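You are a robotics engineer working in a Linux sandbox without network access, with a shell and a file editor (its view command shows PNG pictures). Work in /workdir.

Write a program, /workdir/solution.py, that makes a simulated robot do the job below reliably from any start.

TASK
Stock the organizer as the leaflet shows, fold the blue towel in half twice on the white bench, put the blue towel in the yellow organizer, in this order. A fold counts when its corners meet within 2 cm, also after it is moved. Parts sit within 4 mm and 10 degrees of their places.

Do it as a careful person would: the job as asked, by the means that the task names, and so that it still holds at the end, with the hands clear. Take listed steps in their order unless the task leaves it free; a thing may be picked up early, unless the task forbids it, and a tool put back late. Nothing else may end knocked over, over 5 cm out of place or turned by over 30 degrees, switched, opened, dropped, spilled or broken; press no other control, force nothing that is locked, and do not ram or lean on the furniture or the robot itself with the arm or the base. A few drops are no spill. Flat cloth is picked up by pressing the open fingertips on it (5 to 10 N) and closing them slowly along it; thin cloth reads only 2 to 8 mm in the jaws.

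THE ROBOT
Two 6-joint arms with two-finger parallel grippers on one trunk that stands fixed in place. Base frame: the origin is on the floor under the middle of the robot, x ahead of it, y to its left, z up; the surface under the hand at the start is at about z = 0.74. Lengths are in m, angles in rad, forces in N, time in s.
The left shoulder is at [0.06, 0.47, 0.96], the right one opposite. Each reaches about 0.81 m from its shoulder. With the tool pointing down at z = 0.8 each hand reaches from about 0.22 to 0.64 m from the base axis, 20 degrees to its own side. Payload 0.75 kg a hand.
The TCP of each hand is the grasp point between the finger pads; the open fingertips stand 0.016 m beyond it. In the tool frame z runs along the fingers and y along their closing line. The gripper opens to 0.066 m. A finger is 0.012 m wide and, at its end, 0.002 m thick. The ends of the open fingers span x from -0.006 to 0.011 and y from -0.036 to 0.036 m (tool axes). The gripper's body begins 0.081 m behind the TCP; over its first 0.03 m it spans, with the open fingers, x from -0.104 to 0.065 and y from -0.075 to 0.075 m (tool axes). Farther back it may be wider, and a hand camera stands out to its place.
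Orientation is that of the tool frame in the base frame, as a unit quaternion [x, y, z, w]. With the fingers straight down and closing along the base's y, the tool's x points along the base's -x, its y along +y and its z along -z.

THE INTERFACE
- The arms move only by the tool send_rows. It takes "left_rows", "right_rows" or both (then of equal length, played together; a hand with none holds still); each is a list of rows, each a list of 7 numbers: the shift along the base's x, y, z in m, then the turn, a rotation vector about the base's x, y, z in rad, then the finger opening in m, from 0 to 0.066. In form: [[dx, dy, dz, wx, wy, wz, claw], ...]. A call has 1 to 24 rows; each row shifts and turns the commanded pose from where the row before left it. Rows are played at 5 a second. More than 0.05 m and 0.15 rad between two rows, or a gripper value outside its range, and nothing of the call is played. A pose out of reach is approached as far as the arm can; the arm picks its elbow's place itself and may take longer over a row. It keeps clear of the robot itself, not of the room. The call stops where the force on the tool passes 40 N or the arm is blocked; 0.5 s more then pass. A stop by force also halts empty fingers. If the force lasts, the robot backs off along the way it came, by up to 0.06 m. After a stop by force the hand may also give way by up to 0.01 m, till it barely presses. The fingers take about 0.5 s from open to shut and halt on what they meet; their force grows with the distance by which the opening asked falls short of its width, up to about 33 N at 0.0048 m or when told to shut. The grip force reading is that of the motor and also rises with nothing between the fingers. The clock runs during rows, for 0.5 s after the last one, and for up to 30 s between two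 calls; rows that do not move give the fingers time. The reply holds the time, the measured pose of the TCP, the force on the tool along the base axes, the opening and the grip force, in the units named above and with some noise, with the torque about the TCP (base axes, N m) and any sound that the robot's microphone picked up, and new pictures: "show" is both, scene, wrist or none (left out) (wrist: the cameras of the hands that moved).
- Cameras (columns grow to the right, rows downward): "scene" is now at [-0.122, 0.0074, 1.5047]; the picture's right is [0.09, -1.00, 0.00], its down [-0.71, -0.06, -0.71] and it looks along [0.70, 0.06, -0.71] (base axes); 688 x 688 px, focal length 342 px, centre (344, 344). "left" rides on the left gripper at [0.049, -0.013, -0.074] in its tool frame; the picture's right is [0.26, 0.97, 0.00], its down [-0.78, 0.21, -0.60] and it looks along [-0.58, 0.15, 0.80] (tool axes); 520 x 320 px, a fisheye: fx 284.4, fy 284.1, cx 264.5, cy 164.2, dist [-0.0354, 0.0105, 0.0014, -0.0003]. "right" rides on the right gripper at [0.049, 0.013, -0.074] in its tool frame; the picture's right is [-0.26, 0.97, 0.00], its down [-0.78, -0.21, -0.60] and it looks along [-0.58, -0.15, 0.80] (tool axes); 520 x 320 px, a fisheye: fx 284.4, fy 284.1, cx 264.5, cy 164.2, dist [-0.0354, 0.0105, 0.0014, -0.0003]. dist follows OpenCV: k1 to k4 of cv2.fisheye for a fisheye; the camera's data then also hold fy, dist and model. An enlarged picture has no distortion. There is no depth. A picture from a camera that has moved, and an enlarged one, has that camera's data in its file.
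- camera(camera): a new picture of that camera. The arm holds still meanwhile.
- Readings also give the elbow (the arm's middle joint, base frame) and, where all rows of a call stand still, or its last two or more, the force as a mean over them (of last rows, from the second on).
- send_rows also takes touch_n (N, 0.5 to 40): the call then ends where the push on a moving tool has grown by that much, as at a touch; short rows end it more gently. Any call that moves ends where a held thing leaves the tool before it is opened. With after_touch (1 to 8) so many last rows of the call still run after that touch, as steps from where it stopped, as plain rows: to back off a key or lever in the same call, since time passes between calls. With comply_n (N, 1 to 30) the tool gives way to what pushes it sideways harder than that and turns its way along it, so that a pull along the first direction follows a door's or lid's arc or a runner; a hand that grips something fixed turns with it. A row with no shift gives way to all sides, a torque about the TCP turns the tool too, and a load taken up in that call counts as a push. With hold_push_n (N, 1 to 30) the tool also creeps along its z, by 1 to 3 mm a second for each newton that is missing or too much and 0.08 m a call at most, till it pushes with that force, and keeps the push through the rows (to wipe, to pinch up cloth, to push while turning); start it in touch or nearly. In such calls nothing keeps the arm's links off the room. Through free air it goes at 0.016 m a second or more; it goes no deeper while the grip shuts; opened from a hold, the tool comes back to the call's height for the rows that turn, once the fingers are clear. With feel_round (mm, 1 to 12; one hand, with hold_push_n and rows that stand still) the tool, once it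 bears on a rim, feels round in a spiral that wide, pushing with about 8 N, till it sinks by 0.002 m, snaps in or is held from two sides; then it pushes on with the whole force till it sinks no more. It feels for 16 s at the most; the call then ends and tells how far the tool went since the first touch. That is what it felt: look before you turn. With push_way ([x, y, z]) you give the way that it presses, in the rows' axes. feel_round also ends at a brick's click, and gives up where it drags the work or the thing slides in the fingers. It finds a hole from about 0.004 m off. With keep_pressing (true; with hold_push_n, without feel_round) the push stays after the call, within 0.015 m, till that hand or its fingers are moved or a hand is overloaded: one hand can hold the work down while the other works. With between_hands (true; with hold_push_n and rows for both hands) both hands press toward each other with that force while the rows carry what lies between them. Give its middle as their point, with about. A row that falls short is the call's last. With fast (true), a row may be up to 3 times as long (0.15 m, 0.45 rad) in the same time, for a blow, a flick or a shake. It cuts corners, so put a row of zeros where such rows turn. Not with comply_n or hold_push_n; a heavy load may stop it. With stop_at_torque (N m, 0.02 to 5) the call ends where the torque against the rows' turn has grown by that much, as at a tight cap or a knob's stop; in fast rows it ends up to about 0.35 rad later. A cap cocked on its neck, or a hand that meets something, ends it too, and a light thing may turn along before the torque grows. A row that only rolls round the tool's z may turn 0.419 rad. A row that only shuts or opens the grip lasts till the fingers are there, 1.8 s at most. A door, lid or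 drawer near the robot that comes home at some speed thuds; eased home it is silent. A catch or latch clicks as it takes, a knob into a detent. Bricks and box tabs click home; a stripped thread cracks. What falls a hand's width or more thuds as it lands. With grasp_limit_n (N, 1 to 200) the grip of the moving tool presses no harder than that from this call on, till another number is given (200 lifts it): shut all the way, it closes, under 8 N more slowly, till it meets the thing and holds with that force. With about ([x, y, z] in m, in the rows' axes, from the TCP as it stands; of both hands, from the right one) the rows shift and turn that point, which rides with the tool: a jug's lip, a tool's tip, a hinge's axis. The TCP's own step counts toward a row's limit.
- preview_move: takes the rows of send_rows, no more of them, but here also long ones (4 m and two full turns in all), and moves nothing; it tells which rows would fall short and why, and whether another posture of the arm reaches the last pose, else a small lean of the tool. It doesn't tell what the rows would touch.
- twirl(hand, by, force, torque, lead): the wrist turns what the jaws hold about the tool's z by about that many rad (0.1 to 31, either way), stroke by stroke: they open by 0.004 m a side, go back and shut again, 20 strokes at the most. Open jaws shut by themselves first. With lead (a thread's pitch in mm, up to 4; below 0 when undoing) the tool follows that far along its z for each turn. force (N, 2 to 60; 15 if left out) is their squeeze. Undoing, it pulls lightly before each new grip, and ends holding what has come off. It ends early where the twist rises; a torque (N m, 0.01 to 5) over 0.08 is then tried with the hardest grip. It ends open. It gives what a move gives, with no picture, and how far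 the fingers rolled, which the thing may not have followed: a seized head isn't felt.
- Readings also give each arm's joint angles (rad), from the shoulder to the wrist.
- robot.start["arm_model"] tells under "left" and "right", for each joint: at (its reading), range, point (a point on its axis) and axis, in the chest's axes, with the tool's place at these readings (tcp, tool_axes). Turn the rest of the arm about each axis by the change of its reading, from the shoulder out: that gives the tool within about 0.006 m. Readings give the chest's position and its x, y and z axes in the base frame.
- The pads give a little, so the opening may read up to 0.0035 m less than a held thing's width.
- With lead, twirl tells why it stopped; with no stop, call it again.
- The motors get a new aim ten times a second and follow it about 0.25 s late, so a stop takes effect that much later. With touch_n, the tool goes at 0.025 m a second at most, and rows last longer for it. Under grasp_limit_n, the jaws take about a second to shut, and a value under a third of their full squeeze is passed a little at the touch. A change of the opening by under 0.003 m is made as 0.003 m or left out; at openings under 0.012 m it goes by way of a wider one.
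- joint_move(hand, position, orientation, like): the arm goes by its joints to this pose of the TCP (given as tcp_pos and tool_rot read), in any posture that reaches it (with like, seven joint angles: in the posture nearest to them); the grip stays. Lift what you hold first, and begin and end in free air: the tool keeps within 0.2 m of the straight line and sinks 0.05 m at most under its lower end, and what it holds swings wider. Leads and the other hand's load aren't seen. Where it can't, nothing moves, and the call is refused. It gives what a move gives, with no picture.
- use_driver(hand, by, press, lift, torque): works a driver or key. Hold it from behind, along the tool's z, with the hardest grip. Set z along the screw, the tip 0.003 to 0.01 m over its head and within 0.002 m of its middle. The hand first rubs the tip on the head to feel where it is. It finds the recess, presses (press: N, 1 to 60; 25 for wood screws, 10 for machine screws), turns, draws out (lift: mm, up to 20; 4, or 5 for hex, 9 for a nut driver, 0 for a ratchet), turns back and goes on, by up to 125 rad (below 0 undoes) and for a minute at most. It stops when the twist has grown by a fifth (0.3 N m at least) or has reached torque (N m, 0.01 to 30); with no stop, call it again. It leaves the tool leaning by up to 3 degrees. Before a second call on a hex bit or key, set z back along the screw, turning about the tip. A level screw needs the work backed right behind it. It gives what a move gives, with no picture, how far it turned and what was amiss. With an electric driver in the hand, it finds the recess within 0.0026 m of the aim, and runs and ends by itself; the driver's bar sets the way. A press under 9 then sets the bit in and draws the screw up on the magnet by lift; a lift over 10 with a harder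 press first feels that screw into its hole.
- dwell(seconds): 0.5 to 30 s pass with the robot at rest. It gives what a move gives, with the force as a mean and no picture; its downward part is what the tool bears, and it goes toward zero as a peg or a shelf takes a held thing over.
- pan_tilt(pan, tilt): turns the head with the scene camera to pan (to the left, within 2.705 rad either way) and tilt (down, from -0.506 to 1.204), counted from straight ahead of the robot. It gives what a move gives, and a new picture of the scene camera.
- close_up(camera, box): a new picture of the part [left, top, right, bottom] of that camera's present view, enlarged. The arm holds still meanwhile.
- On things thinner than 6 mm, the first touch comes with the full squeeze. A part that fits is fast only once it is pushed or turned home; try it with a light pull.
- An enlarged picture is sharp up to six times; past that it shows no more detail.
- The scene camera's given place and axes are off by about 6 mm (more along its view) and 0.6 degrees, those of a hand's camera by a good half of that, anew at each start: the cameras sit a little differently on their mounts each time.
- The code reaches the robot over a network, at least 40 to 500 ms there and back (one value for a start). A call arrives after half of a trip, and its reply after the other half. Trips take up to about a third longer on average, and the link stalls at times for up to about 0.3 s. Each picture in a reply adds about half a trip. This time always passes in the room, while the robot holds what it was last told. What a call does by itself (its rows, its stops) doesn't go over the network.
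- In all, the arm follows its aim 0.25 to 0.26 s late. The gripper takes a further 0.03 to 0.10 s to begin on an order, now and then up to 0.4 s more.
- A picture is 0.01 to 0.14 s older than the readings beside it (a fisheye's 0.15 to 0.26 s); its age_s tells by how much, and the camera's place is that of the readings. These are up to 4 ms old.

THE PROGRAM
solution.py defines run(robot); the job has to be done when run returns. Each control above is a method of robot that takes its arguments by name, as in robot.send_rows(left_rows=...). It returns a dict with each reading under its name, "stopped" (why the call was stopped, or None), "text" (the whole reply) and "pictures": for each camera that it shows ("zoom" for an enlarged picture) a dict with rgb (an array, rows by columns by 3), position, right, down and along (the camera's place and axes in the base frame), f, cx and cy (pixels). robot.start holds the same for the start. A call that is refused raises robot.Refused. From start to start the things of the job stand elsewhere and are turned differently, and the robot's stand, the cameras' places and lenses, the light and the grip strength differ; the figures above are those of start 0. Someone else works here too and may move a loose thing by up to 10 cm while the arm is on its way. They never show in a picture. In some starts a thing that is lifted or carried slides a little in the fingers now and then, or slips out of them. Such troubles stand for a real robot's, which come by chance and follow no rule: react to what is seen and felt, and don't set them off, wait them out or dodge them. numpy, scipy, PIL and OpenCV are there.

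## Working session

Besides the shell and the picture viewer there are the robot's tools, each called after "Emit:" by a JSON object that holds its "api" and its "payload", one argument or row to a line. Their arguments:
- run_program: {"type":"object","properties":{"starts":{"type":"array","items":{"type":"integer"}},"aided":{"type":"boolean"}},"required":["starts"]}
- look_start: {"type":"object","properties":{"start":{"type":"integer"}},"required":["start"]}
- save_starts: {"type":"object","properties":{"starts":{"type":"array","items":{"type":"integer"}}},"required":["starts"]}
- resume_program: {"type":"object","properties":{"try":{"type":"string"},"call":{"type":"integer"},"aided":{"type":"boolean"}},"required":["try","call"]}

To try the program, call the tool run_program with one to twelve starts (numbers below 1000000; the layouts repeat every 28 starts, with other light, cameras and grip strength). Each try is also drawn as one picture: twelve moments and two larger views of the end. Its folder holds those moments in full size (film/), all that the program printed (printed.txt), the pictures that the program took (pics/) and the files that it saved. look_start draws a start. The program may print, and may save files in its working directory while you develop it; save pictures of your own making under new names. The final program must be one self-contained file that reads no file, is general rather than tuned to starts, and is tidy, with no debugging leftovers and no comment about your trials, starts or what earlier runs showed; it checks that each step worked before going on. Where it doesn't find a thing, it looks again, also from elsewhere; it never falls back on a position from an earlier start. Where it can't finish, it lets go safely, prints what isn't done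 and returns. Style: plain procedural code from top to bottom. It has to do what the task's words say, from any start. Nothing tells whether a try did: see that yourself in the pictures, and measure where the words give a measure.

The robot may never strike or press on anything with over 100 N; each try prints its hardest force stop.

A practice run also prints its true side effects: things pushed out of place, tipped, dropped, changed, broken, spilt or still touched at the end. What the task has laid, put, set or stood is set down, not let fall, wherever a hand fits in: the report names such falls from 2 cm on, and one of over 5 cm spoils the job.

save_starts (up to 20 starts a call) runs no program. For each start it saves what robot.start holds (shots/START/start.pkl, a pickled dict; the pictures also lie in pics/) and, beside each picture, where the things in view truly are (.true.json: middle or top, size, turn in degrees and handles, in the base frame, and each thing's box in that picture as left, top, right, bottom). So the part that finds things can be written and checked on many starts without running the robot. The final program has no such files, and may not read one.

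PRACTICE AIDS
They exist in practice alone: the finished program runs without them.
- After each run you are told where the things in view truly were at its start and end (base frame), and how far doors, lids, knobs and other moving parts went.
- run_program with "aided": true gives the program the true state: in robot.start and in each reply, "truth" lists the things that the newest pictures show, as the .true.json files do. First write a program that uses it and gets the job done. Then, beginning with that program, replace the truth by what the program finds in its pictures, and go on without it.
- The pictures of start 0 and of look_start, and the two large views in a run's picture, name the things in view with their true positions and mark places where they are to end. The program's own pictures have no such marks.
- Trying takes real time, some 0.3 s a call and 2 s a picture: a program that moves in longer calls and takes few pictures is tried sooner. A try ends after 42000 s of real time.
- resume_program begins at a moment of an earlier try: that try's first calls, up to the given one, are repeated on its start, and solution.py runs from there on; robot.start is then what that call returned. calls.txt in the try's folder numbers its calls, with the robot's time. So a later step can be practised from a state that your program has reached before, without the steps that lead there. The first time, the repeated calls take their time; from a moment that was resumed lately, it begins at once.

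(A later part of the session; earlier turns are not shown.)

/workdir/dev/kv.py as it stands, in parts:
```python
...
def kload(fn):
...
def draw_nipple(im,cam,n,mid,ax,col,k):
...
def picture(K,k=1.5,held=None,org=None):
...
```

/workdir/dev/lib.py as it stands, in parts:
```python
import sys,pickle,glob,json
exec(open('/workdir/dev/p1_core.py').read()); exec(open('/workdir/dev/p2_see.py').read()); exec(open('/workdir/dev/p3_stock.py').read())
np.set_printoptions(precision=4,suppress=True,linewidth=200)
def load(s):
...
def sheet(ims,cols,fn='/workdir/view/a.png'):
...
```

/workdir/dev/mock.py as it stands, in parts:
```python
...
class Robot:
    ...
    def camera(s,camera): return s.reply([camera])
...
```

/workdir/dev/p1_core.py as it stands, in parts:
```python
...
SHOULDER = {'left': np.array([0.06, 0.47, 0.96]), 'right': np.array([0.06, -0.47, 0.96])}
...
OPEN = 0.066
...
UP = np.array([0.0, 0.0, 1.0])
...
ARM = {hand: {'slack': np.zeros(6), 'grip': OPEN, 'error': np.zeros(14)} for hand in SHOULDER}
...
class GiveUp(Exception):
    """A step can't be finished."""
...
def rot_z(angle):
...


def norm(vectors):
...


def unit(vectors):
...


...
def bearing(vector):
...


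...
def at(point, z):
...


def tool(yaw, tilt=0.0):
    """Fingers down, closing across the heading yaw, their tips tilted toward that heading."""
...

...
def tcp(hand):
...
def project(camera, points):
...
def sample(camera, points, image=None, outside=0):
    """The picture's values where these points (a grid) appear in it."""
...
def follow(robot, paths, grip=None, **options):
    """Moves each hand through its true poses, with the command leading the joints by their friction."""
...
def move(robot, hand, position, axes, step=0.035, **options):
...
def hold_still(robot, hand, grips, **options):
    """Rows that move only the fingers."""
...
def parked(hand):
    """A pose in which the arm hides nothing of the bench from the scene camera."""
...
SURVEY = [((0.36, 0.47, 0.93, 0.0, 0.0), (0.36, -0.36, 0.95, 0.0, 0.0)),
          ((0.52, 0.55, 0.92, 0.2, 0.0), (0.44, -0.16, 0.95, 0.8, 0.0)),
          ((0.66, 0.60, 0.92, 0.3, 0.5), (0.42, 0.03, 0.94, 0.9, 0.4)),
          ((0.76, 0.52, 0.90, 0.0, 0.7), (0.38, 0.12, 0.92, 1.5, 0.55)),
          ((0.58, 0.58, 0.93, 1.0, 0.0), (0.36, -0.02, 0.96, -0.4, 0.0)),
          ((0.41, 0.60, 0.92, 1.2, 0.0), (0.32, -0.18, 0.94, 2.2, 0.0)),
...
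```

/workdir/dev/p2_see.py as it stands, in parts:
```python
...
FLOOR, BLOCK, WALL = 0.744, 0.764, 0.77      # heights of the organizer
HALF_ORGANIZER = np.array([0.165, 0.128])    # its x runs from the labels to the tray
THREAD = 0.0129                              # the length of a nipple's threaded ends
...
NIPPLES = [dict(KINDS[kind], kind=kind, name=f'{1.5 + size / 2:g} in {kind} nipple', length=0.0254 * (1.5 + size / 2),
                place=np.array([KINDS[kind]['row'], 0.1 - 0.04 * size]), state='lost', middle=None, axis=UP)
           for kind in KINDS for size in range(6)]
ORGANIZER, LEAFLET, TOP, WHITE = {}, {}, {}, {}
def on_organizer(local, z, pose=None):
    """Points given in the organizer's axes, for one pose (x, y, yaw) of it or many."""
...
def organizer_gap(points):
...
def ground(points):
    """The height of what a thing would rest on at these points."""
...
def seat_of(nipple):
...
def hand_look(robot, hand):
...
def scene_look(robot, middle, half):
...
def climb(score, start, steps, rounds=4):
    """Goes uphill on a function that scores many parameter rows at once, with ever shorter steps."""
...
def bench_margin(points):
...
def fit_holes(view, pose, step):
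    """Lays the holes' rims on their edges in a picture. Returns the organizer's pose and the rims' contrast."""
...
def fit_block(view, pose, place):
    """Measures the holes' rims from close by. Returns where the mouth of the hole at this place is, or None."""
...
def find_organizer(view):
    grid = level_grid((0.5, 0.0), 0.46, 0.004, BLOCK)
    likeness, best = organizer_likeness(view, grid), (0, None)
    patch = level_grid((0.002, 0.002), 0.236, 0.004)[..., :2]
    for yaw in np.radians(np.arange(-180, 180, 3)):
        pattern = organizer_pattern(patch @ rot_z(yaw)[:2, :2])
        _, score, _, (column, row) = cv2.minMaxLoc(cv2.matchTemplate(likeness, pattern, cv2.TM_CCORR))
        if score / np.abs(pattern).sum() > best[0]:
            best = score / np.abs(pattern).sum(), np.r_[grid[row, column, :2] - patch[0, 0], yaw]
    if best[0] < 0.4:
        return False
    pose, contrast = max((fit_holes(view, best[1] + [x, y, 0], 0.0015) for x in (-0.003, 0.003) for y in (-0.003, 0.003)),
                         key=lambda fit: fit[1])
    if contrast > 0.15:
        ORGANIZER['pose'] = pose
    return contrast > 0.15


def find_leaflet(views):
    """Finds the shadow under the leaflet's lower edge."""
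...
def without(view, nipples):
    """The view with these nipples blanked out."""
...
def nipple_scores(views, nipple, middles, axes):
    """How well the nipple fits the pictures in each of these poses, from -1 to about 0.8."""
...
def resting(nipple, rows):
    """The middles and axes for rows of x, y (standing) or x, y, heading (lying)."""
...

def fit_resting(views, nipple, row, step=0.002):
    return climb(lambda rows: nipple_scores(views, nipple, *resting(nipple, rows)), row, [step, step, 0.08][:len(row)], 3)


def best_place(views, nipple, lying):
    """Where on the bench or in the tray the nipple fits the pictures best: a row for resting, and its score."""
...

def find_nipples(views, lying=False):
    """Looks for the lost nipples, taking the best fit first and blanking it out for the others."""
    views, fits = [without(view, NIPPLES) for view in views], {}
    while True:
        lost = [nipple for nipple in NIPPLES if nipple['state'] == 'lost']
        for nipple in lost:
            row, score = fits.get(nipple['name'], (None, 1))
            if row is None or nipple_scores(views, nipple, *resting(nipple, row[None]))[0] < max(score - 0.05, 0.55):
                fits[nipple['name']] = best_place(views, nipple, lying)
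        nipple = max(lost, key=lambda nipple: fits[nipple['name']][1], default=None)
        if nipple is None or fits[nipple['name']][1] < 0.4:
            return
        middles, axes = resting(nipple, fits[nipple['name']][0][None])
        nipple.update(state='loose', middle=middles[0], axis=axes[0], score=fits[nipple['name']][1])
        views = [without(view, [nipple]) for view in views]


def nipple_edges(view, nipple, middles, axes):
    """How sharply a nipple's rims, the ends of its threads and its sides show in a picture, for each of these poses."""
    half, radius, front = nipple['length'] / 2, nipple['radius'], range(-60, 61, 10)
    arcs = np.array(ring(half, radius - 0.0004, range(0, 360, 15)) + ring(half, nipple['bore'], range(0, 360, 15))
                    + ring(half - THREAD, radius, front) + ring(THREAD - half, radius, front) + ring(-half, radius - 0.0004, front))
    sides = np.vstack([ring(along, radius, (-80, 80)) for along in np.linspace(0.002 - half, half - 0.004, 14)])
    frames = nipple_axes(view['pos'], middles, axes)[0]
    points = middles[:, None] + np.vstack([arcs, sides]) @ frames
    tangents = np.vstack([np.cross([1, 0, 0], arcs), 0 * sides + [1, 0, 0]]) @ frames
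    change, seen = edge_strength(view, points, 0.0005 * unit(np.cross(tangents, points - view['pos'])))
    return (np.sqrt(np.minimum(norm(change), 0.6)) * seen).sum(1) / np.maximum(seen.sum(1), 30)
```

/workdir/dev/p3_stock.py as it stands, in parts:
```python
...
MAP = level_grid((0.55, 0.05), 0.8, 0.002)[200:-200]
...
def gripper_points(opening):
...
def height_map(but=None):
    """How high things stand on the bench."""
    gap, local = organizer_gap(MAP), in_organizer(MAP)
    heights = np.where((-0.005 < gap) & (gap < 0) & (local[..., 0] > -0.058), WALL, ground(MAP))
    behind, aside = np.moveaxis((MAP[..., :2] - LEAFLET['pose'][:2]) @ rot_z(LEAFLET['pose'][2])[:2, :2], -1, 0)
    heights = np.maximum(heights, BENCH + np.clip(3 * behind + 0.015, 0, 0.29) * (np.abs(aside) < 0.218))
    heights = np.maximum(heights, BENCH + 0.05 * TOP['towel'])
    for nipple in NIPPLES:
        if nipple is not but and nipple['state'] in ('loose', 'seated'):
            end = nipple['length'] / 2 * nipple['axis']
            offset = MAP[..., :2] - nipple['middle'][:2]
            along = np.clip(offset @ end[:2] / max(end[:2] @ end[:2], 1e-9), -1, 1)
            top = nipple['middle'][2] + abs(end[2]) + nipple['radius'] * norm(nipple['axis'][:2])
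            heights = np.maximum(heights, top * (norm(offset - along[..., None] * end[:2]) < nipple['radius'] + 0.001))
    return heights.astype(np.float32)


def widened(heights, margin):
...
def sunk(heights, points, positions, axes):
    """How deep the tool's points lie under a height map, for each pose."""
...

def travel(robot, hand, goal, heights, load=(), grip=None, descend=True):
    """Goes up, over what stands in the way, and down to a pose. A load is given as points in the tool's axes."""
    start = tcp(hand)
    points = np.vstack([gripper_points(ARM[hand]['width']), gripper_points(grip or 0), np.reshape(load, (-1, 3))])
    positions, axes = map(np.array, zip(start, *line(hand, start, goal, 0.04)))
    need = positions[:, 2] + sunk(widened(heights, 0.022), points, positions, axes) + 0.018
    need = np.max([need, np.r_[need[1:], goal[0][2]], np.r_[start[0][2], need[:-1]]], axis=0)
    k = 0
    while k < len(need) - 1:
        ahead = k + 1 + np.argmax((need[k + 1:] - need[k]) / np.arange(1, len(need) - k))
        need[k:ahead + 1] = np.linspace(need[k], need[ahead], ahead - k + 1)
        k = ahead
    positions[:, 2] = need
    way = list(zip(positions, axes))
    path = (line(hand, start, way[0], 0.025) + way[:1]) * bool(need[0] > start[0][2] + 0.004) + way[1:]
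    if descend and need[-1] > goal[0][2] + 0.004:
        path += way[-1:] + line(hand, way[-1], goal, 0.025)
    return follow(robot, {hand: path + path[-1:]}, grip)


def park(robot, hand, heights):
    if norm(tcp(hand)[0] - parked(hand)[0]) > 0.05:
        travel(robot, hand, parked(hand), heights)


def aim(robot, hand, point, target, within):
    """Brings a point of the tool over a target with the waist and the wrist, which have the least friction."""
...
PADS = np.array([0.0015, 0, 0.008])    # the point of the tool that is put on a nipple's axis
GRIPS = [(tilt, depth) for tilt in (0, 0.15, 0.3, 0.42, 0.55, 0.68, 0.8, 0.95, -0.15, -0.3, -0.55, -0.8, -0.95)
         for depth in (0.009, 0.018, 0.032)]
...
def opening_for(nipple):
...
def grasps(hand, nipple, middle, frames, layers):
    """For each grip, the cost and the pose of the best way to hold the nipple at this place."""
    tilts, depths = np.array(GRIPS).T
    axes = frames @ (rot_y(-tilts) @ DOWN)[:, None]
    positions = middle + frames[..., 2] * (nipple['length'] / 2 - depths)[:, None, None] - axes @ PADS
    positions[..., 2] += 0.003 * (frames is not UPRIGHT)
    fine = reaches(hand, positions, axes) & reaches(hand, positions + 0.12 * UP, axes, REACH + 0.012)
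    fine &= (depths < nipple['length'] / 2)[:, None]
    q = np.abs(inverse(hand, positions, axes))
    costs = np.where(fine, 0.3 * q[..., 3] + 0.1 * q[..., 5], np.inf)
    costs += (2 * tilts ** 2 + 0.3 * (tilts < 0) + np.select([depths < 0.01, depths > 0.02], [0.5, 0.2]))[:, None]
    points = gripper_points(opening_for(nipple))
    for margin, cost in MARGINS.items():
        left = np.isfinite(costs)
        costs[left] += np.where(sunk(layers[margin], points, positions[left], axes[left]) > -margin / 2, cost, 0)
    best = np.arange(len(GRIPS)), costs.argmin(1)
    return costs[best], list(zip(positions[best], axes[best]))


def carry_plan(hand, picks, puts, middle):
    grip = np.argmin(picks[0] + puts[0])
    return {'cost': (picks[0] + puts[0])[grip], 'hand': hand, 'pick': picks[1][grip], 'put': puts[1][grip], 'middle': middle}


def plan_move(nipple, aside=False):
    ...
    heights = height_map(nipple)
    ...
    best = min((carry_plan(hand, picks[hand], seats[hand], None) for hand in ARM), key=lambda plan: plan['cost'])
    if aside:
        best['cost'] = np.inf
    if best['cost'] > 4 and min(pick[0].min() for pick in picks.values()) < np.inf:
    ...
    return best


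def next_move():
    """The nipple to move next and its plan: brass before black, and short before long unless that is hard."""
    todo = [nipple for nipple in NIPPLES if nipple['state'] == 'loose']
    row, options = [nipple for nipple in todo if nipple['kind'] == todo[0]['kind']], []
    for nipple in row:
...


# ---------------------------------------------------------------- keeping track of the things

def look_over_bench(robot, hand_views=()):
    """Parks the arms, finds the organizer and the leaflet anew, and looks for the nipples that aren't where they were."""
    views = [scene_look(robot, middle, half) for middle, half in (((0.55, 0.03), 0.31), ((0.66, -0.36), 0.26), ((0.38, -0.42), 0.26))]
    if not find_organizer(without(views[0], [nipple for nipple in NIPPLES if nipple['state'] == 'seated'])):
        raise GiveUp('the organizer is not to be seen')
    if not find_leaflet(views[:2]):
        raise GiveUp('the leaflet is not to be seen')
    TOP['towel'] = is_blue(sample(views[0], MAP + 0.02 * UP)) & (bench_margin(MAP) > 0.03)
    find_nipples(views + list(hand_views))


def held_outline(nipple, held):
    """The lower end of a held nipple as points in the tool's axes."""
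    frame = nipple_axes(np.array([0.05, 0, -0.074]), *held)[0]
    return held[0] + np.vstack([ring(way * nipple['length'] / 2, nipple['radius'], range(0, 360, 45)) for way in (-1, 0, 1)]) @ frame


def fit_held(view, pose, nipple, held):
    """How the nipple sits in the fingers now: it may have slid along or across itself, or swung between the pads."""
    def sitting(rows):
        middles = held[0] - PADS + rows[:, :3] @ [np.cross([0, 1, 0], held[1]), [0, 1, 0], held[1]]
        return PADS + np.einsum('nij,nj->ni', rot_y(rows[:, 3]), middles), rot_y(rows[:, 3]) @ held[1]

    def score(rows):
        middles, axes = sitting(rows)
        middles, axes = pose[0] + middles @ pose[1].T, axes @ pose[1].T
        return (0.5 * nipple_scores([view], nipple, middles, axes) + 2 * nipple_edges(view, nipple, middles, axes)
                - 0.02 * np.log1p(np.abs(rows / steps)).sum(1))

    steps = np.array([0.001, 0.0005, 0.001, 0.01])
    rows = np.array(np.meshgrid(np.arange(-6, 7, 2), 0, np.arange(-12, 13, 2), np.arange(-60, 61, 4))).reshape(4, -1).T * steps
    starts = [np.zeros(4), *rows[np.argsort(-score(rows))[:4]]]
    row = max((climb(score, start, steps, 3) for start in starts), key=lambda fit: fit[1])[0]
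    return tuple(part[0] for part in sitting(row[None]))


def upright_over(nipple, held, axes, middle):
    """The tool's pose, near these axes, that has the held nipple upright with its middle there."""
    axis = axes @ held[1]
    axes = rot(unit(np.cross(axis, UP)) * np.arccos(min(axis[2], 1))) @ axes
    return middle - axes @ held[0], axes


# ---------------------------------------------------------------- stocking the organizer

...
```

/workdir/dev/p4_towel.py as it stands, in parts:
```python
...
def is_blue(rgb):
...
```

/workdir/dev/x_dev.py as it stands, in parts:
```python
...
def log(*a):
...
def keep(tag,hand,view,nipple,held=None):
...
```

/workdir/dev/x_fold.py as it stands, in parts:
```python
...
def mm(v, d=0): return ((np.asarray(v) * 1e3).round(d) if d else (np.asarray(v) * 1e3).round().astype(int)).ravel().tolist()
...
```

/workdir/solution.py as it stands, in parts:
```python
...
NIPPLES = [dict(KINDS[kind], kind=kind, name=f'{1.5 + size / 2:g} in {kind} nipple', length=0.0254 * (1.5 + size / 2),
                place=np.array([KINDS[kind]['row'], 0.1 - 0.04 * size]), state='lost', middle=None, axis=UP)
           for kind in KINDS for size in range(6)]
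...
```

View /workdir/view/a.png

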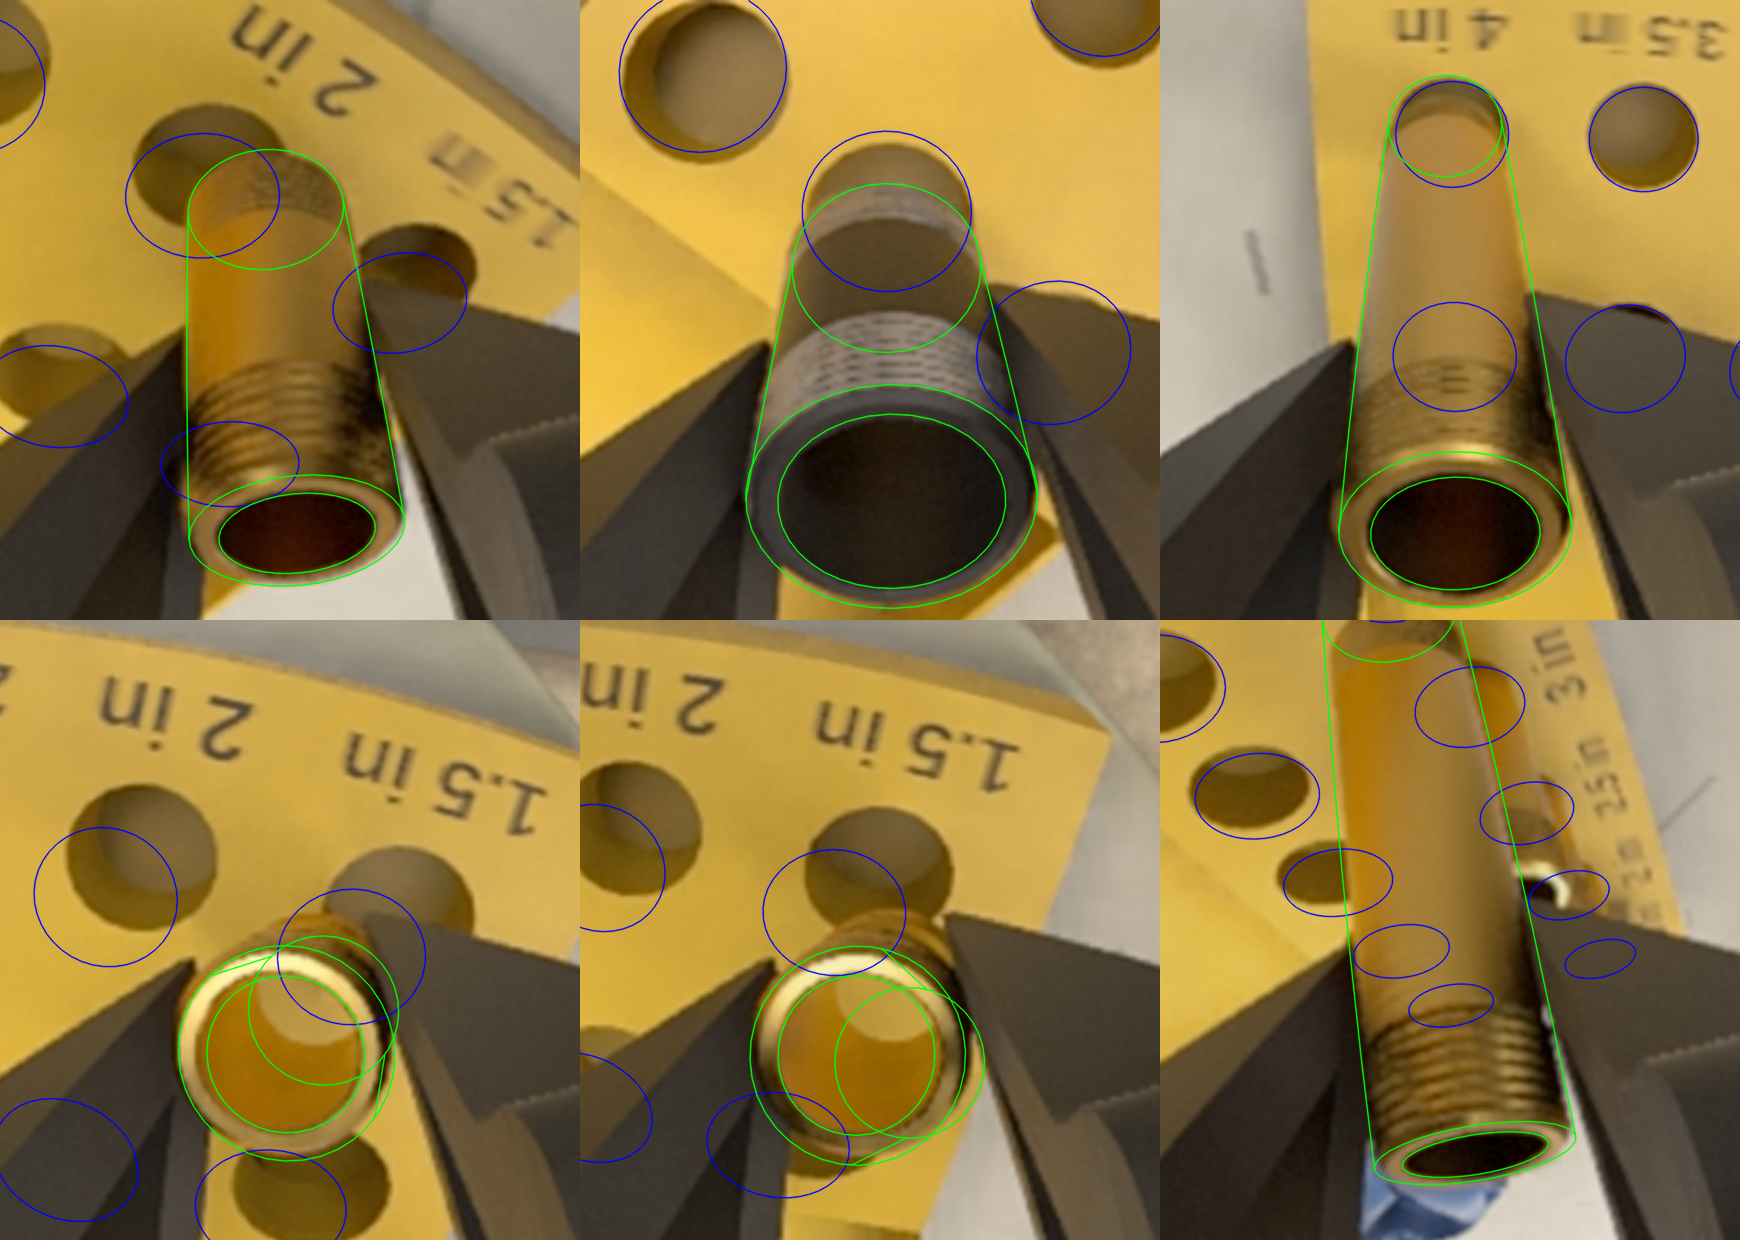

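```bash
cd /workdir; for s in 0 5 7 8; do echo "== $s"; grep -B4 -A2 "LOST" runs/019_start$s/log.txt | sed -e 's/  */ /g' | cut -c1-160; done; python3 - <<'E'
import pickle,glob,numpy as np
for run in ['019_start0','019_start5','019_start7','019_start8','021_start0','021_start1','021_start2','021_start7']:
    prev=None
    for fn in sorted(glob.glob(f'/workdir/runs/{run}/k*_look.pkl')):
        K=pickle.load(open(fn,'rb')); n=K['nipples'][K['k']]
        T=[t for t in K['truth'] if t['name'].startswith(n['kind']) and abs(t['size'][2]-n['length'])<0.003]
        d=np.array(T[0]['centre'])-n['middle'] if T else None
        if d is None or np.linalg.norm(d)>0.016: print(run,fn[-14:],n['name'],d,T and T[0]['tilt'])
E
```

```text
== 0
== 5
343 down [1.7, 0.7, 2.1]
345 shut w 0.0255 [1.3, -0.3, 16.3] [ 0. -0.001 -1. ]
348 STOP stopped in row 5 (right hand): the held thing left the tool; the commanded pose is now the
348 over [-77.6, -318.4, 101.2] w 0.0
348 LOST
351 loose [ 0.3585 -0.4305 0.7654]
351 MOVE 2 in black nipple right cost 3.5 tilt 0.00 [ 0.422 -0.062 0.7654]
368 look score 0.26 sharp 0.20 [-6.5, -0.5] [1.4, -0.3] back [45]
368 LOST
372 lost [ 0.3585 -0.4305 0.7654]
372 MOVE 2.5 in black nipple right cost 3.2 tilt 0.00 [ 0.454 -0.062 0.7717]
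== 7
== 8
248 near [-0.0, 0.8, 8.2]
249 end [1.4, 3.3, 2.6] [-1.5 -2.9 4.2]
252 MOVE 1.5 in black nipple left cost 1.3 tilt 0.00 hole
264 look score 0.29 sharp 0.48 [0.5, 4.5] [0.3, -0.1] back [45]
264 LOST
270 lost [0.454 0.066 0.7631]
270 MOVE 2 in black nipple right cost 3.9 tilt 0.55 hole
019_start5 /k062_look.pkl 2 in black nipple [-0.0075  0.0075 -0.0124] 90
```

```bash
cd /workdir; python3 - <<'E'
exec(open('/workdir/dev/kv.py').read().split("if __name__")[0])
ims=[]
S=[]
for run in ['019_start0','019_start5','019_start7','019_start8']:
  for fn in sorted(glob.glob(f'runs/{run}/k*_look.pkl')):
    K=kload(fn); n=K['n']; v=without(K['view'],[o for o in NIPPLES if o is not n])
    row,sc=fit_resting([v],n,n['middle'][:2]); row2,sh=climb(lambda rows: nipple_edges(v,n,*resting(n,rows)),row,[0.0006,0.0006],3)
    S.append((round(sc,2),round(sh,2),run[-1],K['hand'][0],n['name'][:10],'tray' if organizer_gap(n['middle'])<0 else ''))
    if sc<0.5:
        ims.append(picture(K,1)); c=K['view']['classes']; ims.append((255*np.clip(c[...,:1]*[1,1,1]+c[...,1:2]*[1,1,0]+c[...,3:4]*[.5,.5,.5],0,1)).astype(np.uint8))
print(sorted(S)[:14]); print(sorted(s[1] for s in S)[:8])
sheet(ims[:8],2)
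E
```

```text
[(np.float64(0.26), np.float64(0.2), '5', 'r', '2 in black', ''), (np.float64(0.29), np.float64(0.45), '8', 'l', '1.5 in bla', 'tray'), (np.float64(0.5), np.float64(0.44), '5', 'l', '3 in brass', ''), (np.float64(0.51), np.float64(0.5), '5', 'r', '2 in brass', ''), (np.float64(0.52), np.float64(0.55), '7', 'r', '2 in black', ''), (np.float64(0.52), np.float64(0.59), '7', 'r', '3.5 in bla', ''), (np.float64(0.53), np.float64(0.56), '7', 'r', '2.5 in bla', ''), (np.float64(0.53), np.float64(0.58), '8', 'r', '2 in black', ''), (np.float64(0.54), np.float64(0.47), '5', 'l', '1.5 in bra', 'tray'), (np.float64(0.54), np.float64(0.56), '8', 'r', '4 in black', ''), (np.float64(0.56), np.float64(0.5), '5', 'r', '3.5 in bla', ''), (np.float64(0.57), np.float64(0.57), '8', 'r', '3.5 in bla', ''), (np.float64(0.59), np.float64(0.52), '5', 'r', '2.5 in bla', ''), (np.float64(0.6), np.float64(0.49), '0', 'r', '2.5 in bla', '')]
[np.float64(0.2), np.float64(0.44), np.float64(0.44), np.float64(0.45), np.float64(0.46), np.float64(0.46), np.float64(0.47), np.float64(0.49)]
```

View /workdir/view/a.png

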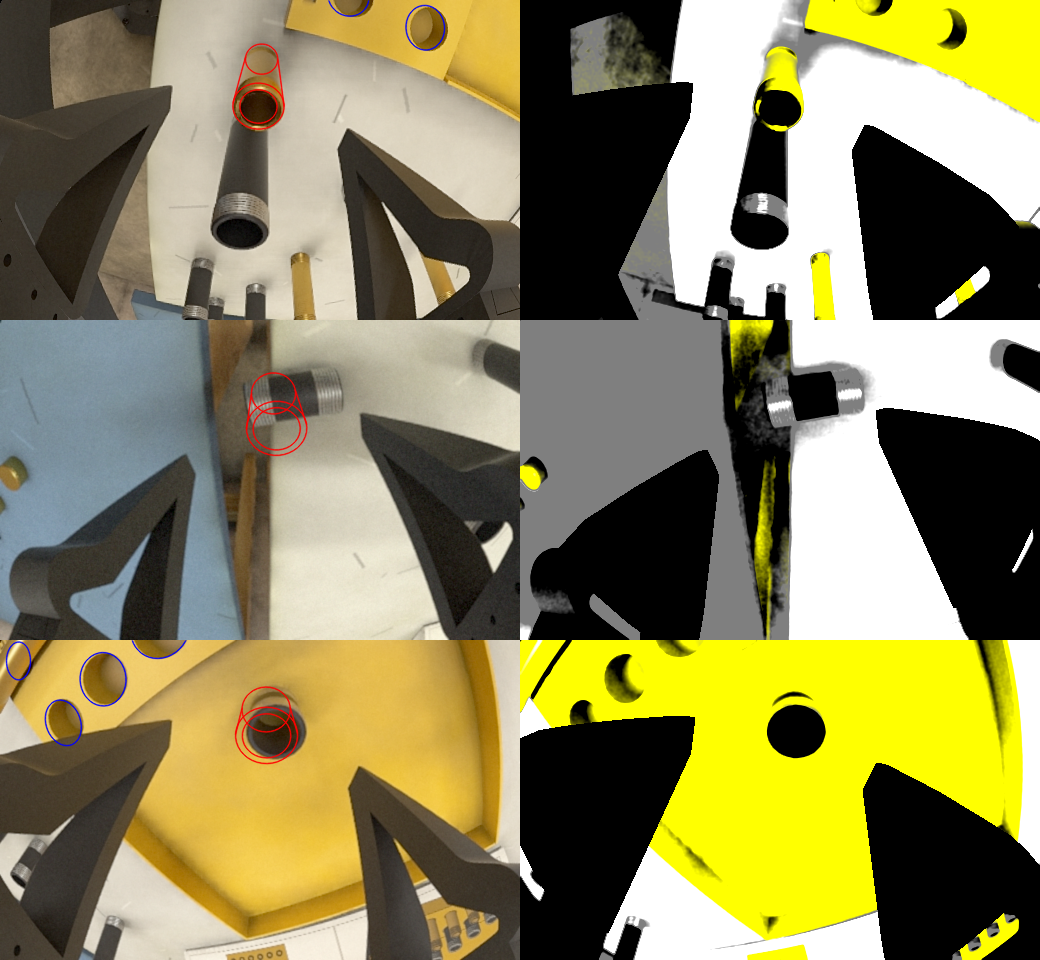

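```bash
cd /workdir
python3 - <<'E'
p='/workdir/dev/p2_see.py'; s=open(p).read()
a=s.index('def find_nipples('); b=s.index('def nipple_edges(')
edges=s[b:]
s=s[:a]+'''def find_nipples(views, postures):
    """Looks for the lost nipples, taking the best fit first and blanking it out for the others."""
    views, fits = [without(view, NIPPLES) for view in views], {}
    while True:
        lost = [nipple for nipple in NIPPLES if nipple['state'] == 'lost']
        for nipple in lost:
            row, score = fits.get(nipple['name'], (None, 1))
            if row is None or nipple_scores(views, nipple, *resting(nipple, row[None]))[0] < max(score - 0.05, 0.55):
                fits[nipple['name']] = max((best_place(views, nipple, posture == 'lying') for posture in postures),
                                           key=lambda fit: fit[1])
        nipple = max(lost, key=lambda nipple: fits[nipple['name']][1], default=None)
        if nipple is None or fits[nipple['name']][1] < 0.33:
            return
        rest_at(nipple, fits[nipple['name']][0])
        views = [without(view, [nipple]) for view in views]


'''+edges
s=s.replace('''def fit_resting(''','''def row_of(nipple):
    return nipple['middle'][:2] if nipple['axis'][2] > 0.7 else np.r_[nipple['middle'][:2], bearing(nipple['axis'])]


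def rest_at(nipple, row):
    middles, axes = resting(nipple, row[None])
    nipple.update(state='loose', middle=middles[0], axis=axes[0])


def fit_resting(''')
s=s.replace("state='lost', middle=None, axis=UP)","state='lost', middle=None, axis=UP, failed=[])")
s+='''

def fit_closely(view, nipple):
    """Fits a resting nipple in a hand's picture. Returns its row and a score, which is over 1 if it is really there."""
    def score(rows):
        poses = resting(nipple, rows)
        return nipple_scores([view], nipple, *poses) + 2 * nipple_edges(view, nipple, *poses)

    row = fit_resting([view], nipple, row_of(nipple))[0]
    return climb(score, row, [0.001, 0.001, 0.03][:len(row)], 4)
'''
open(p,'w').write(s)

p='/workdir/dev/p3_stock.py'; s=open(p).read()
s=s.replace("BENCH + 0.05 * TOP['towel']","BENCH + 0.06 * TOP['towel']")
s=s.replace('''    return follow(robot, {hand: path + path[-1:]}, grip)
''','''    return not follow(robot, {hand: path + path[-1:]}, grip)['stopped']
''').replace('''"""Goes up, over what stands in the way, and down to a pose. A load is given as points in the tool's axes."""''',
'''"""Goes up, over what stands in the way, and down to a pose, with a load given as points in the tool's axes.
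    Tells whether nothing stopped it."""''').replace("grip=None, descend=True):","grip=None):").replace("if descend and need[-1]","if need[-1]")
s=s.replace('''def park(robot, hand, heights):
    if norm(tcp(hand)[0] - parked(hand)[0]) > 0.05:
        travel(robot, hand, parked(hand), heights)
''','''def park(robot, hand):
    for _ in range(3):
        if norm(tcp(hand)[0] - parked(hand)[0]) > 0.05:
            travel(robot, hand, parked(hand), height_map())


def point_of(hand, point):
    """Where a point given in the tool's axes is."""
    position, axes = tcp(hand)
    return position + axes @ point


def lift(robot, hand, height, step=0.006):
    position, axes = tcp(hand)
    move(robot, hand, position + height * UP, axes, step)
''')
s=s.replace('''    points = gripper_points(opening_for(nipple))
    for margin''','''    costs += 2 * np.bincount(nipple['failed'], minlength=len(GRIPS))[:, None]
    points = gripper_points(opening_for(nipple))
    for margin''')
s=s.replace("return {'cost': (picks[0] + puts[0])[grip], 'hand': hand, 'pick': picks[1][grip], 'put': puts[1][grip], 'middle': middle}",
"""return {'cost': (picks[0] + puts[0])[grip], 'hand': hand, 'grip': grip, 'pick': picks[1][grip], 'put': puts[1][grip],
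            'middle': middle}""")
a=s.index('# ---------------------------------------------------------------- keeping track of the things'); b=s.index('def held_outline(')
c=s.index('# ---------------------------------------------------------------- stocking the organizer')
mid=s[b:c]
s=s[:a]+'''# ---------------------------------------------------------------- keeping track of the things

def place_organizer(pose):
    ORGANIZER['pose'] = pose
    for nipple in NIPPLES:
        if nipple['state'] == 'seated':
            nipple['middle'] = seat_of(nipple)


def in_state(state):
    return [nipple for nipple in NIPPLES if nipple['state'] == state]


def look_over_bench(robot):
    """Parks the arms and finds the organizer, the leaflet and the towel with the scene camera. Returns its views."""
    for hand in ARM:
        park(robot, hand)
    for middle, half in (((0.55, 0.03), 0.31), ((0.5, 0.0), 0.45), ((0.5, -0.1), 0.26)):
        views = [scene_look(robot, middle, half), scene_look(robot, (0.66, -0.36), 0.26), scene_look(robot, (0.38, -0.42), 0.26)]
        pose = find_organizer(views[0])
        if pose is not None and find_leaflet(views[:2]):
            break
    else:
        raise GiveUp('the organizer or the leaflet is not to be seen')
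    place_organizer(pose)
    TOP['towel'] = is_blue(sample(views[0], MAP + 0.02 * UP)) & (bench_margin(MAP) > 0.03)
    return views


def check_nipples(views):
    """Counts the nipples as lost that don't show where they are thought to be."""
    for nipple in in_state('loose') + in_state('seated'):
        nearer = [other for other in NIPPLES if other is not nipple and other['state'] != 'lost'
                  and norm(other['middle'][:2] - views[0]['pos'][:2]) < norm(nipple['middle'][:2] - views[0]['pos'][:2])]
        clear = [without(view, nearer) for view in views]
        if nipple['state'] == 'loose':
            score = fit_resting(clear, nipple, row_of(nipple))[1]
        else:
            score = climb(lambda rows: nipple_scores(clear, nipple, seat_of(nipple) + rows, UP + 0 * rows), np.zeros(3), [0.0005] * 3, 1)[1]
        log('   check', nipple['name'], nipple['state'], '%.2f' % score)
        if score < 0.1:
            nipple['state'] = 'lost'


def search_nipples(robot, hand_views):
    """Looks for the lost nipples with the scene camera, and from the hands if that doesn't find them all."""
    views = look_over_bench(robot)
    check_nipples(views)
    find_nipples(views + hand_views, ['standing', 'lying'])
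    for hand, column in (('right', 1), ('left', 0)):
        if in_state('lost'):
            for poses in SURVEY[::2]:
                travel(robot, hand, (np.add(poses[column][:3], [-0.02, 0, 0.02]), tool(*poses[column][3:])), height_map(), grip=OPEN)
                views.append(hand_look(robot, hand))
            park(robot, hand)
            find_nipples(views + hand_views, ['standing', 'lying'])


def foot_of(nipple, held):
    """The lower end of a held nipple, whose middle and axis are given in the tool's axes."""
    return held[0] - nipple['length'] / 2 * held[1]


'''+mid.replace('"""The lower end of a held nipple as points in the tool\'s axes."""','"""A held nipple as points in the tool\'s axes."""').replace('''def upright_over(nipple, held, axes, middle):
    """The tool's pose, near these axes, that has the held nipple upright with its middle there."""''','''def upright_at(nipple, held, axes, foot):
    """The tool's pose, near these axes, that has the held nipple upright with its foot there."""''').replace("return middle - axes @ held[0], axes","return foot - axes @ foot_of(nipple, held), axes")+'''def look_at_held(robot, hand, nipple, held):
    """Returns the hand's view without the nipples, and how the held one sits in the fingers."""
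    view, (position, axes) = hand_look(robot, hand), tcp(hand)
    held = fit_held(view, (position, axes), nipple, held)
    nipple.update(middle=position + axes @ held[0], axis=axes @ held[1])
    keep('over', hand, view, nipple, held)
    return without(view, NIPPLES), held


# ---------------------------------------------------------------- stocking the organizer

# Where to aim from a hole's middle, away from the shoulder and to the side, as long as the nipple lands on the rim.
NUDGES = 0.001 * np.array([(0, 0), (-0.7, 0), (-0.5, 1.2), (-0.5, -1.2), (-2.5, 0), (1.5, 0), (-1, 2.2), (-1, -2.2)])


def holding(hand, nipple):
    return abs(ARM[hand]['width'] + 0.001 - 2 * nipple['radius']) < 0.003


def take(robot, nipple, plan, hand_views):
    """Looks at the nipple from close by and grips it. Returns its middle and axis in the tool's axes, or None."""
    hand, (position, axes), opening = plan['hand'], plan['pick'], opening_for(nipple)
    heights = height_map()
    clear = widened(heights, 0.012)
    back = next((back for back in np.arange(0.045, 0.2, 0.01)
                 if sunk(clear, gripper_points(OPEN), position - back * axes[:, 2], axes) < -0.016), 0.2)
    travel(robot, hand, (position - back * axes[:, 2], axes), heights, grip=OPEN)
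    hand_views.append(hand_look(robot, hand))
    row, score = fit_closely(without(hand_views[-1], [other for other in NIPPLES if other is not nipple]), nipple)
    log('  look %.2f' % score, mm(row - row_of(nipple), 1), 'back', mm(back)); keep('look', hand, hand_views[-1], nipple)
    if score < 0.95:
        nipple['state'] = 'lost'
        return None
    turn = rot_z((row - row_of(nipple))[2:].sum())
    offset, axes = turn @ (position - nipple['middle']), turn @ axes
    rest_at(nipple, row)
    position = nipple['middle'] + offset
    hand_views.clear()
    hold_still(robot, hand, [opening])
    if travel(robot, hand, (position + 0.022 * UP, axes), height_map(nipple)):
        aim(robot, hand, PADS, position + axes @ PADS, 0.0012)
        move(robot, hand, position, axes, 0.012)
        aim(robot, hand, PADS, position + axes @ PADS, 0.0012)
        hold_still(robot, hand, [0, 0])
    log('    shut w', ARM[hand]['width'], mm(tcp(hand)[0] - position, 1))
    if not holding(hand, nipple):
        let_go_of(robot, hand, nipple, 'lost')
        return None
    plan['pick'] = position, axes = tcp(hand)
    nipple['state'] = 'held'
    return (nipple['middle'] - position) @ axes * [1, 0, 1], unit(nipple['axis'] @ axes * [1, 0, 1])


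def let_go_of(robot, hand, nipple, state):
    hold_still(robot, hand, [opening_for(nipple)])
    lift(robot, hand, 0.04, 0.02)
    nipple['state'] = state


def stand(robot, hand, nipple, held, axes, spot):
    """Stands the held nipple on the bench or in the tray."""
    foot = at(spot, ground(spot))
    travel(robot, hand, upright_at(nipple, held, axes, foot + 0.02 * UP), height_map(), held_outline(nipple, held))
    if not holding(hand, nipple):
        return let_go_of(robot, hand, nipple, 'lost')
    held = look_at_held(robot, hand, nipple, held)[1]
    move(robot, hand, *upright_at(nipple, held, axes, foot + 0.007 * UP), 0.008)
    lift(robot, hand, foot[2] - 0.002 - point_of(hand, foot_of(nipple, held))[2], 0.004)
    rest_at(nipple, point_of(hand, foot_of(nipple, held))[:2])
    log('    stood', mm(point_of(hand, foot_of(nipple, held)) - foot, 1))
    let_go_of(robot, hand, nipple, 'loose')


def sinks_in(robot, hand, foot, rim):
    """Lowers the foot of a held nipple under the rim's height, but no further than makes a light push if it is held up."""
    sent = point_of(hand, foot)[2]
    for level in rim - np.array([0.0035, 0.0065, 0.0095]):
        lift(robot, hand, min(level - sent, -0.001), 0.004)
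        sent, height = level, point_of(hand, foot)[2]
        log('      sink', mm(height - rim, 1), ARM[hand]['force'])
        if height < rim - 0.005 or height > level + 0.0045:
            break
    return height < rim - 0.005


def seat(robot, hand, nipple, held, axes):
    """Lowers the held nipple into its hole. Returns how it sits in the fingers if it is still held."""
    mouth = on_organizer(nipple['place'], BLOCK)
    travel(robot, hand, upright_at(nipple, held, axes, mouth + 0.018 * UP), height_map(), held_outline(nipple, held))
    outward = rot_z(bearing(mouth - SHOULDER[hand]))[:, :2]
    for nudge in NUDGES:
        if not holding(hand, nipple):
            return let_go_of(robot, hand, nipple, 'lost')
        h0 = held
        view, held = look_at_held(robot, hand, nipple, held)
        pose, contrast = fit_holes(view, ORGANIZER['pose'], 0.0015)
        measured = fit_block(view, pose, nipple['place'])
        log('    over c %.2f' % contrast, None if measured is None else mm(measured - mouth, 1), 'dfoot', mm(foot_of(nipple, held) - foot_of(nipple, h0), 1))
        if contrast < 0.08 and measured is None or norm(on_organizer(nipple['place'], BLOCK, pose) - mouth) > 0.015:
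            break
        place_organizer(pose)
        mouth, foot = on_organizer(nipple['place'], BLOCK) if measured is None else measured, foot_of(nipple, held)
        move(robot, hand, *upright_at(nipple, held, axes, mouth + 0.006 * UP), 0.006)
        aim(robot, hand, foot, mouth + outward @ nudge, 0.0005)
        log('      aimed', mm((point_of(hand, foot) - mouth) @ np.column_stack([outward, UP]), 1))
        went = sinks_in(robot, hand, foot, mouth[2])
        log('      ', went, mm((point_of(hand, foot) - mouth) @ np.column_stack([outward, UP]), 1))
        if went:
            lift(robot, hand, mouth[2] - BLOCK + FLOOR + 0.003 - point_of(hand, foot)[2], 0.005)
            held = look_at_held(robot, hand, nipple, held)[1]
            log('      end', mm(point_of(hand, foot_of(nipple, held)) - mouth, 1), ARM[hand]['force'])
            if point_of(hand, foot_of(nipple, held))[2] < mouth[2] - 0.008:
                nipple.update(middle=seat_of(nipple), axis=UP)
                return let_go_of(robot, hand, nipple, 'seated')
        lift(robot, hand, mouth[2] + 0.018 - point_of(hand, foot_of(nipple, held))[2], 0.008)
    return held


def stock_organizer(robot, hand_views):
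    views = look_over_bench(robot)
    find_nipples(views + hand_views, ['standing'])
    log('FOUND', ORGANIZER, LEAFLET); log_truth()
    missing = 0
    for _ in range(45):
        if len(in_state('lost')) > missing:
            log('SEARCH'); search_nipples(robot, hand_views); log_truth()
            missing = len(in_state('lost'))
        if not in_state('loose'):
            check_nipples(look_over_bench(robot))
            if len(in_state('lost')) == missing:
                break
            continue
        nipple, plan = next_move()
        hand, origin, upright = plan['hand'], nipple['middle'], nipple['axis'][2] > 0.7
        log('MOVE', nipple['name'], hand, 'cost %.1f' % plan['cost'], GRIPS[plan['grip']], 'hole' if plan['middle'] is None else plan['middle'])
        park(robot, 'left' if hand == 'right' else 'right')
        hand_views.clear()
        held = take(robot, nipple, plan, hand_views)
        if held is not None and plan['middle'] is not None:
            stand(robot, hand, nipple, held, plan['put'][1], plan['middle'])
        elif held is not None:
            held = seat(robot, hand, nipple, held, plan['put'][1])
            if held is not None:
                log('BACK')
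                nipple['failed'].append(plan['grip'])
                stand(robot, hand, nipple, held, plan['pick'][1], origin)
                look_over_bench(robot)
    left = [nipple['name'] for nipple in NIPPLES if nipple['state'] != 'seated']
    if left:
        raise GiveUp('not in the organizer: ' + ', '.join(left))
'''
# lying nipples are always stood up first
s=s.replace("    if aside:\n        best['cost'] = np.inf","    if aside or nipple['axis'][2] < 0.7:\n        best['cost'] = np.inf")
s=s.replace("hand, origin, upright = plan['hand'], nipple['middle'], nipple['axis'][2] > 0.7","hand, origin = plan['hand'], nipple['middle']")
s=s.replace("    todo = [nipple for nipple in NIPPLES if nipple['state'] == 'loose']\n    row, options","    todo = in_state('loose')\n    row, options")
open(p,'w').write(s)

p='/workdir/dev/p2_see.py'; s=open(p).read()
s=s.replace('''    if best[0] < 0.4:
        return False
''','''    if best[0] < 0.3:
        return None
''').replace('''    if contrast > 0.15:
        ORGANIZER['pose'] = pose
    return contrast > 0.15
''','''    return pose if contrast > 0.1 else None
''')
open(p,'w').write(s)
E
grep -n "def find_organizer" -A 16 dev/p2_see.py; ls runs/019_start7/k*final*
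```

```text
190:def find_organizer(view):
191-    grid = level_grid((0.5, 0.0), 0.46, 0.004, BLOCK)
192-    likeness, best = organizer_likeness(view, grid), (0, None)
193-    patch = level_grid((0.002, 0.002), 0.236, 0.004)[..., :2]
194-    for yaw in np.radians(np.arange(-180, 180, 3)):
195-        pattern = organizer_pattern(patch @ rot_z(yaw)[:2, :2])
196-        _, score, _, (column, row) = cv2.minMaxLoc(cv2.matchTemplate(likeness, pattern, cv2.TM_CCORR))
197-        if score / np.abs(pattern).sum() > best[0]:
198-            best = score / np.abs(pattern).sum(), np.r_[grid[row, column, :2] - patch[0, 0], yaw]
199-    if best[0] < 0.3:
200-        return None
201-    pose, contrast = max((fit_holes(view, best[1] + [x, y, 0], 0.0015) for x in (-0.003, 0.003) for y in (-0.003, 0.003)),
202-                         key=lambda fit: fit[1])
203-    return pose if contrast > 0.1 else None
204-
205-
206-def find_leaflet(views):
runs/019_start7/k080_final.pkl
```

```bash
cd /workdir; python3 - <<'E'
p='/workdir/dev/p2_see.py'; s=open(p).read()
s=s.replace("    return pose if contrast > 0.1 else None\n","    return pose if contrast > 0.15 else best[1]\n")
open(p,'w').write(s)
p='/workdir/dev/p3_stock.py'; s=open(p).read()
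s=s.replace('''    place_organizer(pose)
    TOP['towel']''','''    if not in_state('seated') or organizer_gap(on_organizer(HALF_ORGANIZER * [[1, 1], [-1, -1], [1, -1], [-1, 1]], 0, pose)).max() > 0.015:
        place_organizer(pose)
    TOP['towel']''')
open(p,'w').write(s)
E
cat > dev/v10.py <<'E'
exec(open('/workdir/dev/kv.py').read().split("if __name__")[0])
mm=lambda v,k=0:np.round(np.asarray(v)*1e3,k)
L=[]
log=lambda *a:L.append(a[-1])
ims=[]
for run in ['019_start7','019_start0','019_start5','019_start8']:
    K=kload(glob.glob(f'runs/{run}/k*_final.pkl')[0]); v=K['view']
    p=find_organizer(v); print(run,mm(p-ORGANIZER['pose']))
    for n in NIPPLES:
        if n['state']=='seated': n['middle']=seat_of(n)
    L.clear(); st=[n['state'][0] for n in NIPPLES]; check_nipples([v]); print(' '.join(st)); print(L)
    print([ (t['tilt'],round(t['foot_top_z'][0]*1e3)) for t in K['truth'] if 'nipple' in t['name']])
    im=v['rgb'].copy(); im=cv2.resize(im,None,fx=2,fy=2,interpolation=cv2.INTER_CUBIC)
    for n in NIPPLES: draw_nipple(im,v,n,seat_of(n),UP,(0,255,0),2)
    c=(project(v,on_organizer(np.array([-0.1,0]),0.78))*2).astype(int); ims.append(im[max(c[1]-220,0):c[1]+200,max(c[0]-330,0):c[0]+330])
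sheet(ims,2)
E
python3 dev/v10.py
```

```text
019_start7 [ 1.  1. -4.]
s s s s s s s s s s s s
['0.41', '0.55', '0.55', '0.56', '0.58', '0.69', '0.26', '0.31', '0.26', '0.32', '0.55', '0.65']
[(0, 744), (0, 744), (0, 744), (0, 744), (0, 744), (0, 744), (0, 744), (0, 744), (0, 744), (0, 744), (0, 744), (0, 744)]
019_start0 [-0. -1. 32.]
s s s s s s s s s s s s
['0.28', '0.52', '0.54', '0.56', '0.39', '0.37', '0.13', '0.32', '0.49', '0.47', '0.40', '-0.10']
[(63, 751), (0, 744), (0, 744), (0, 744), (8, 744), (22, 750), (0, 744), (0, 744), (0, 744), (0, 744), (0, 744), (104, 743)]
019_start5 [ 3.  0. -2.]
s s s s s s s l s s s s
['0.36', '0.46', '0.49', '0.50', '0.58', '0.54', '0.21', '0.28', '0.32', '-0.49', '0.57']
[(0, 744), (0, 744), (0, 744), (0, 744), (0, 744), (0, 744), (0, 744), (90, 737), (11, 743), (26, 749), (35, 747), (0, 744)]
019_start8 [-2.  1. 16.]
s s s s s s l s s s s s
['0.55', '0.54', '0.53', '0.56', '0.47', '0.40', '-0.11', '0.46', '0.51', '0.60', '0.50']
[(0, 744), (0, 744), (0, 744), (0, 744), (90, 760), (90, 42), (0, 744), (74, 752), (0, 744), (0, 744), (0, 744), (0, 744)]
```

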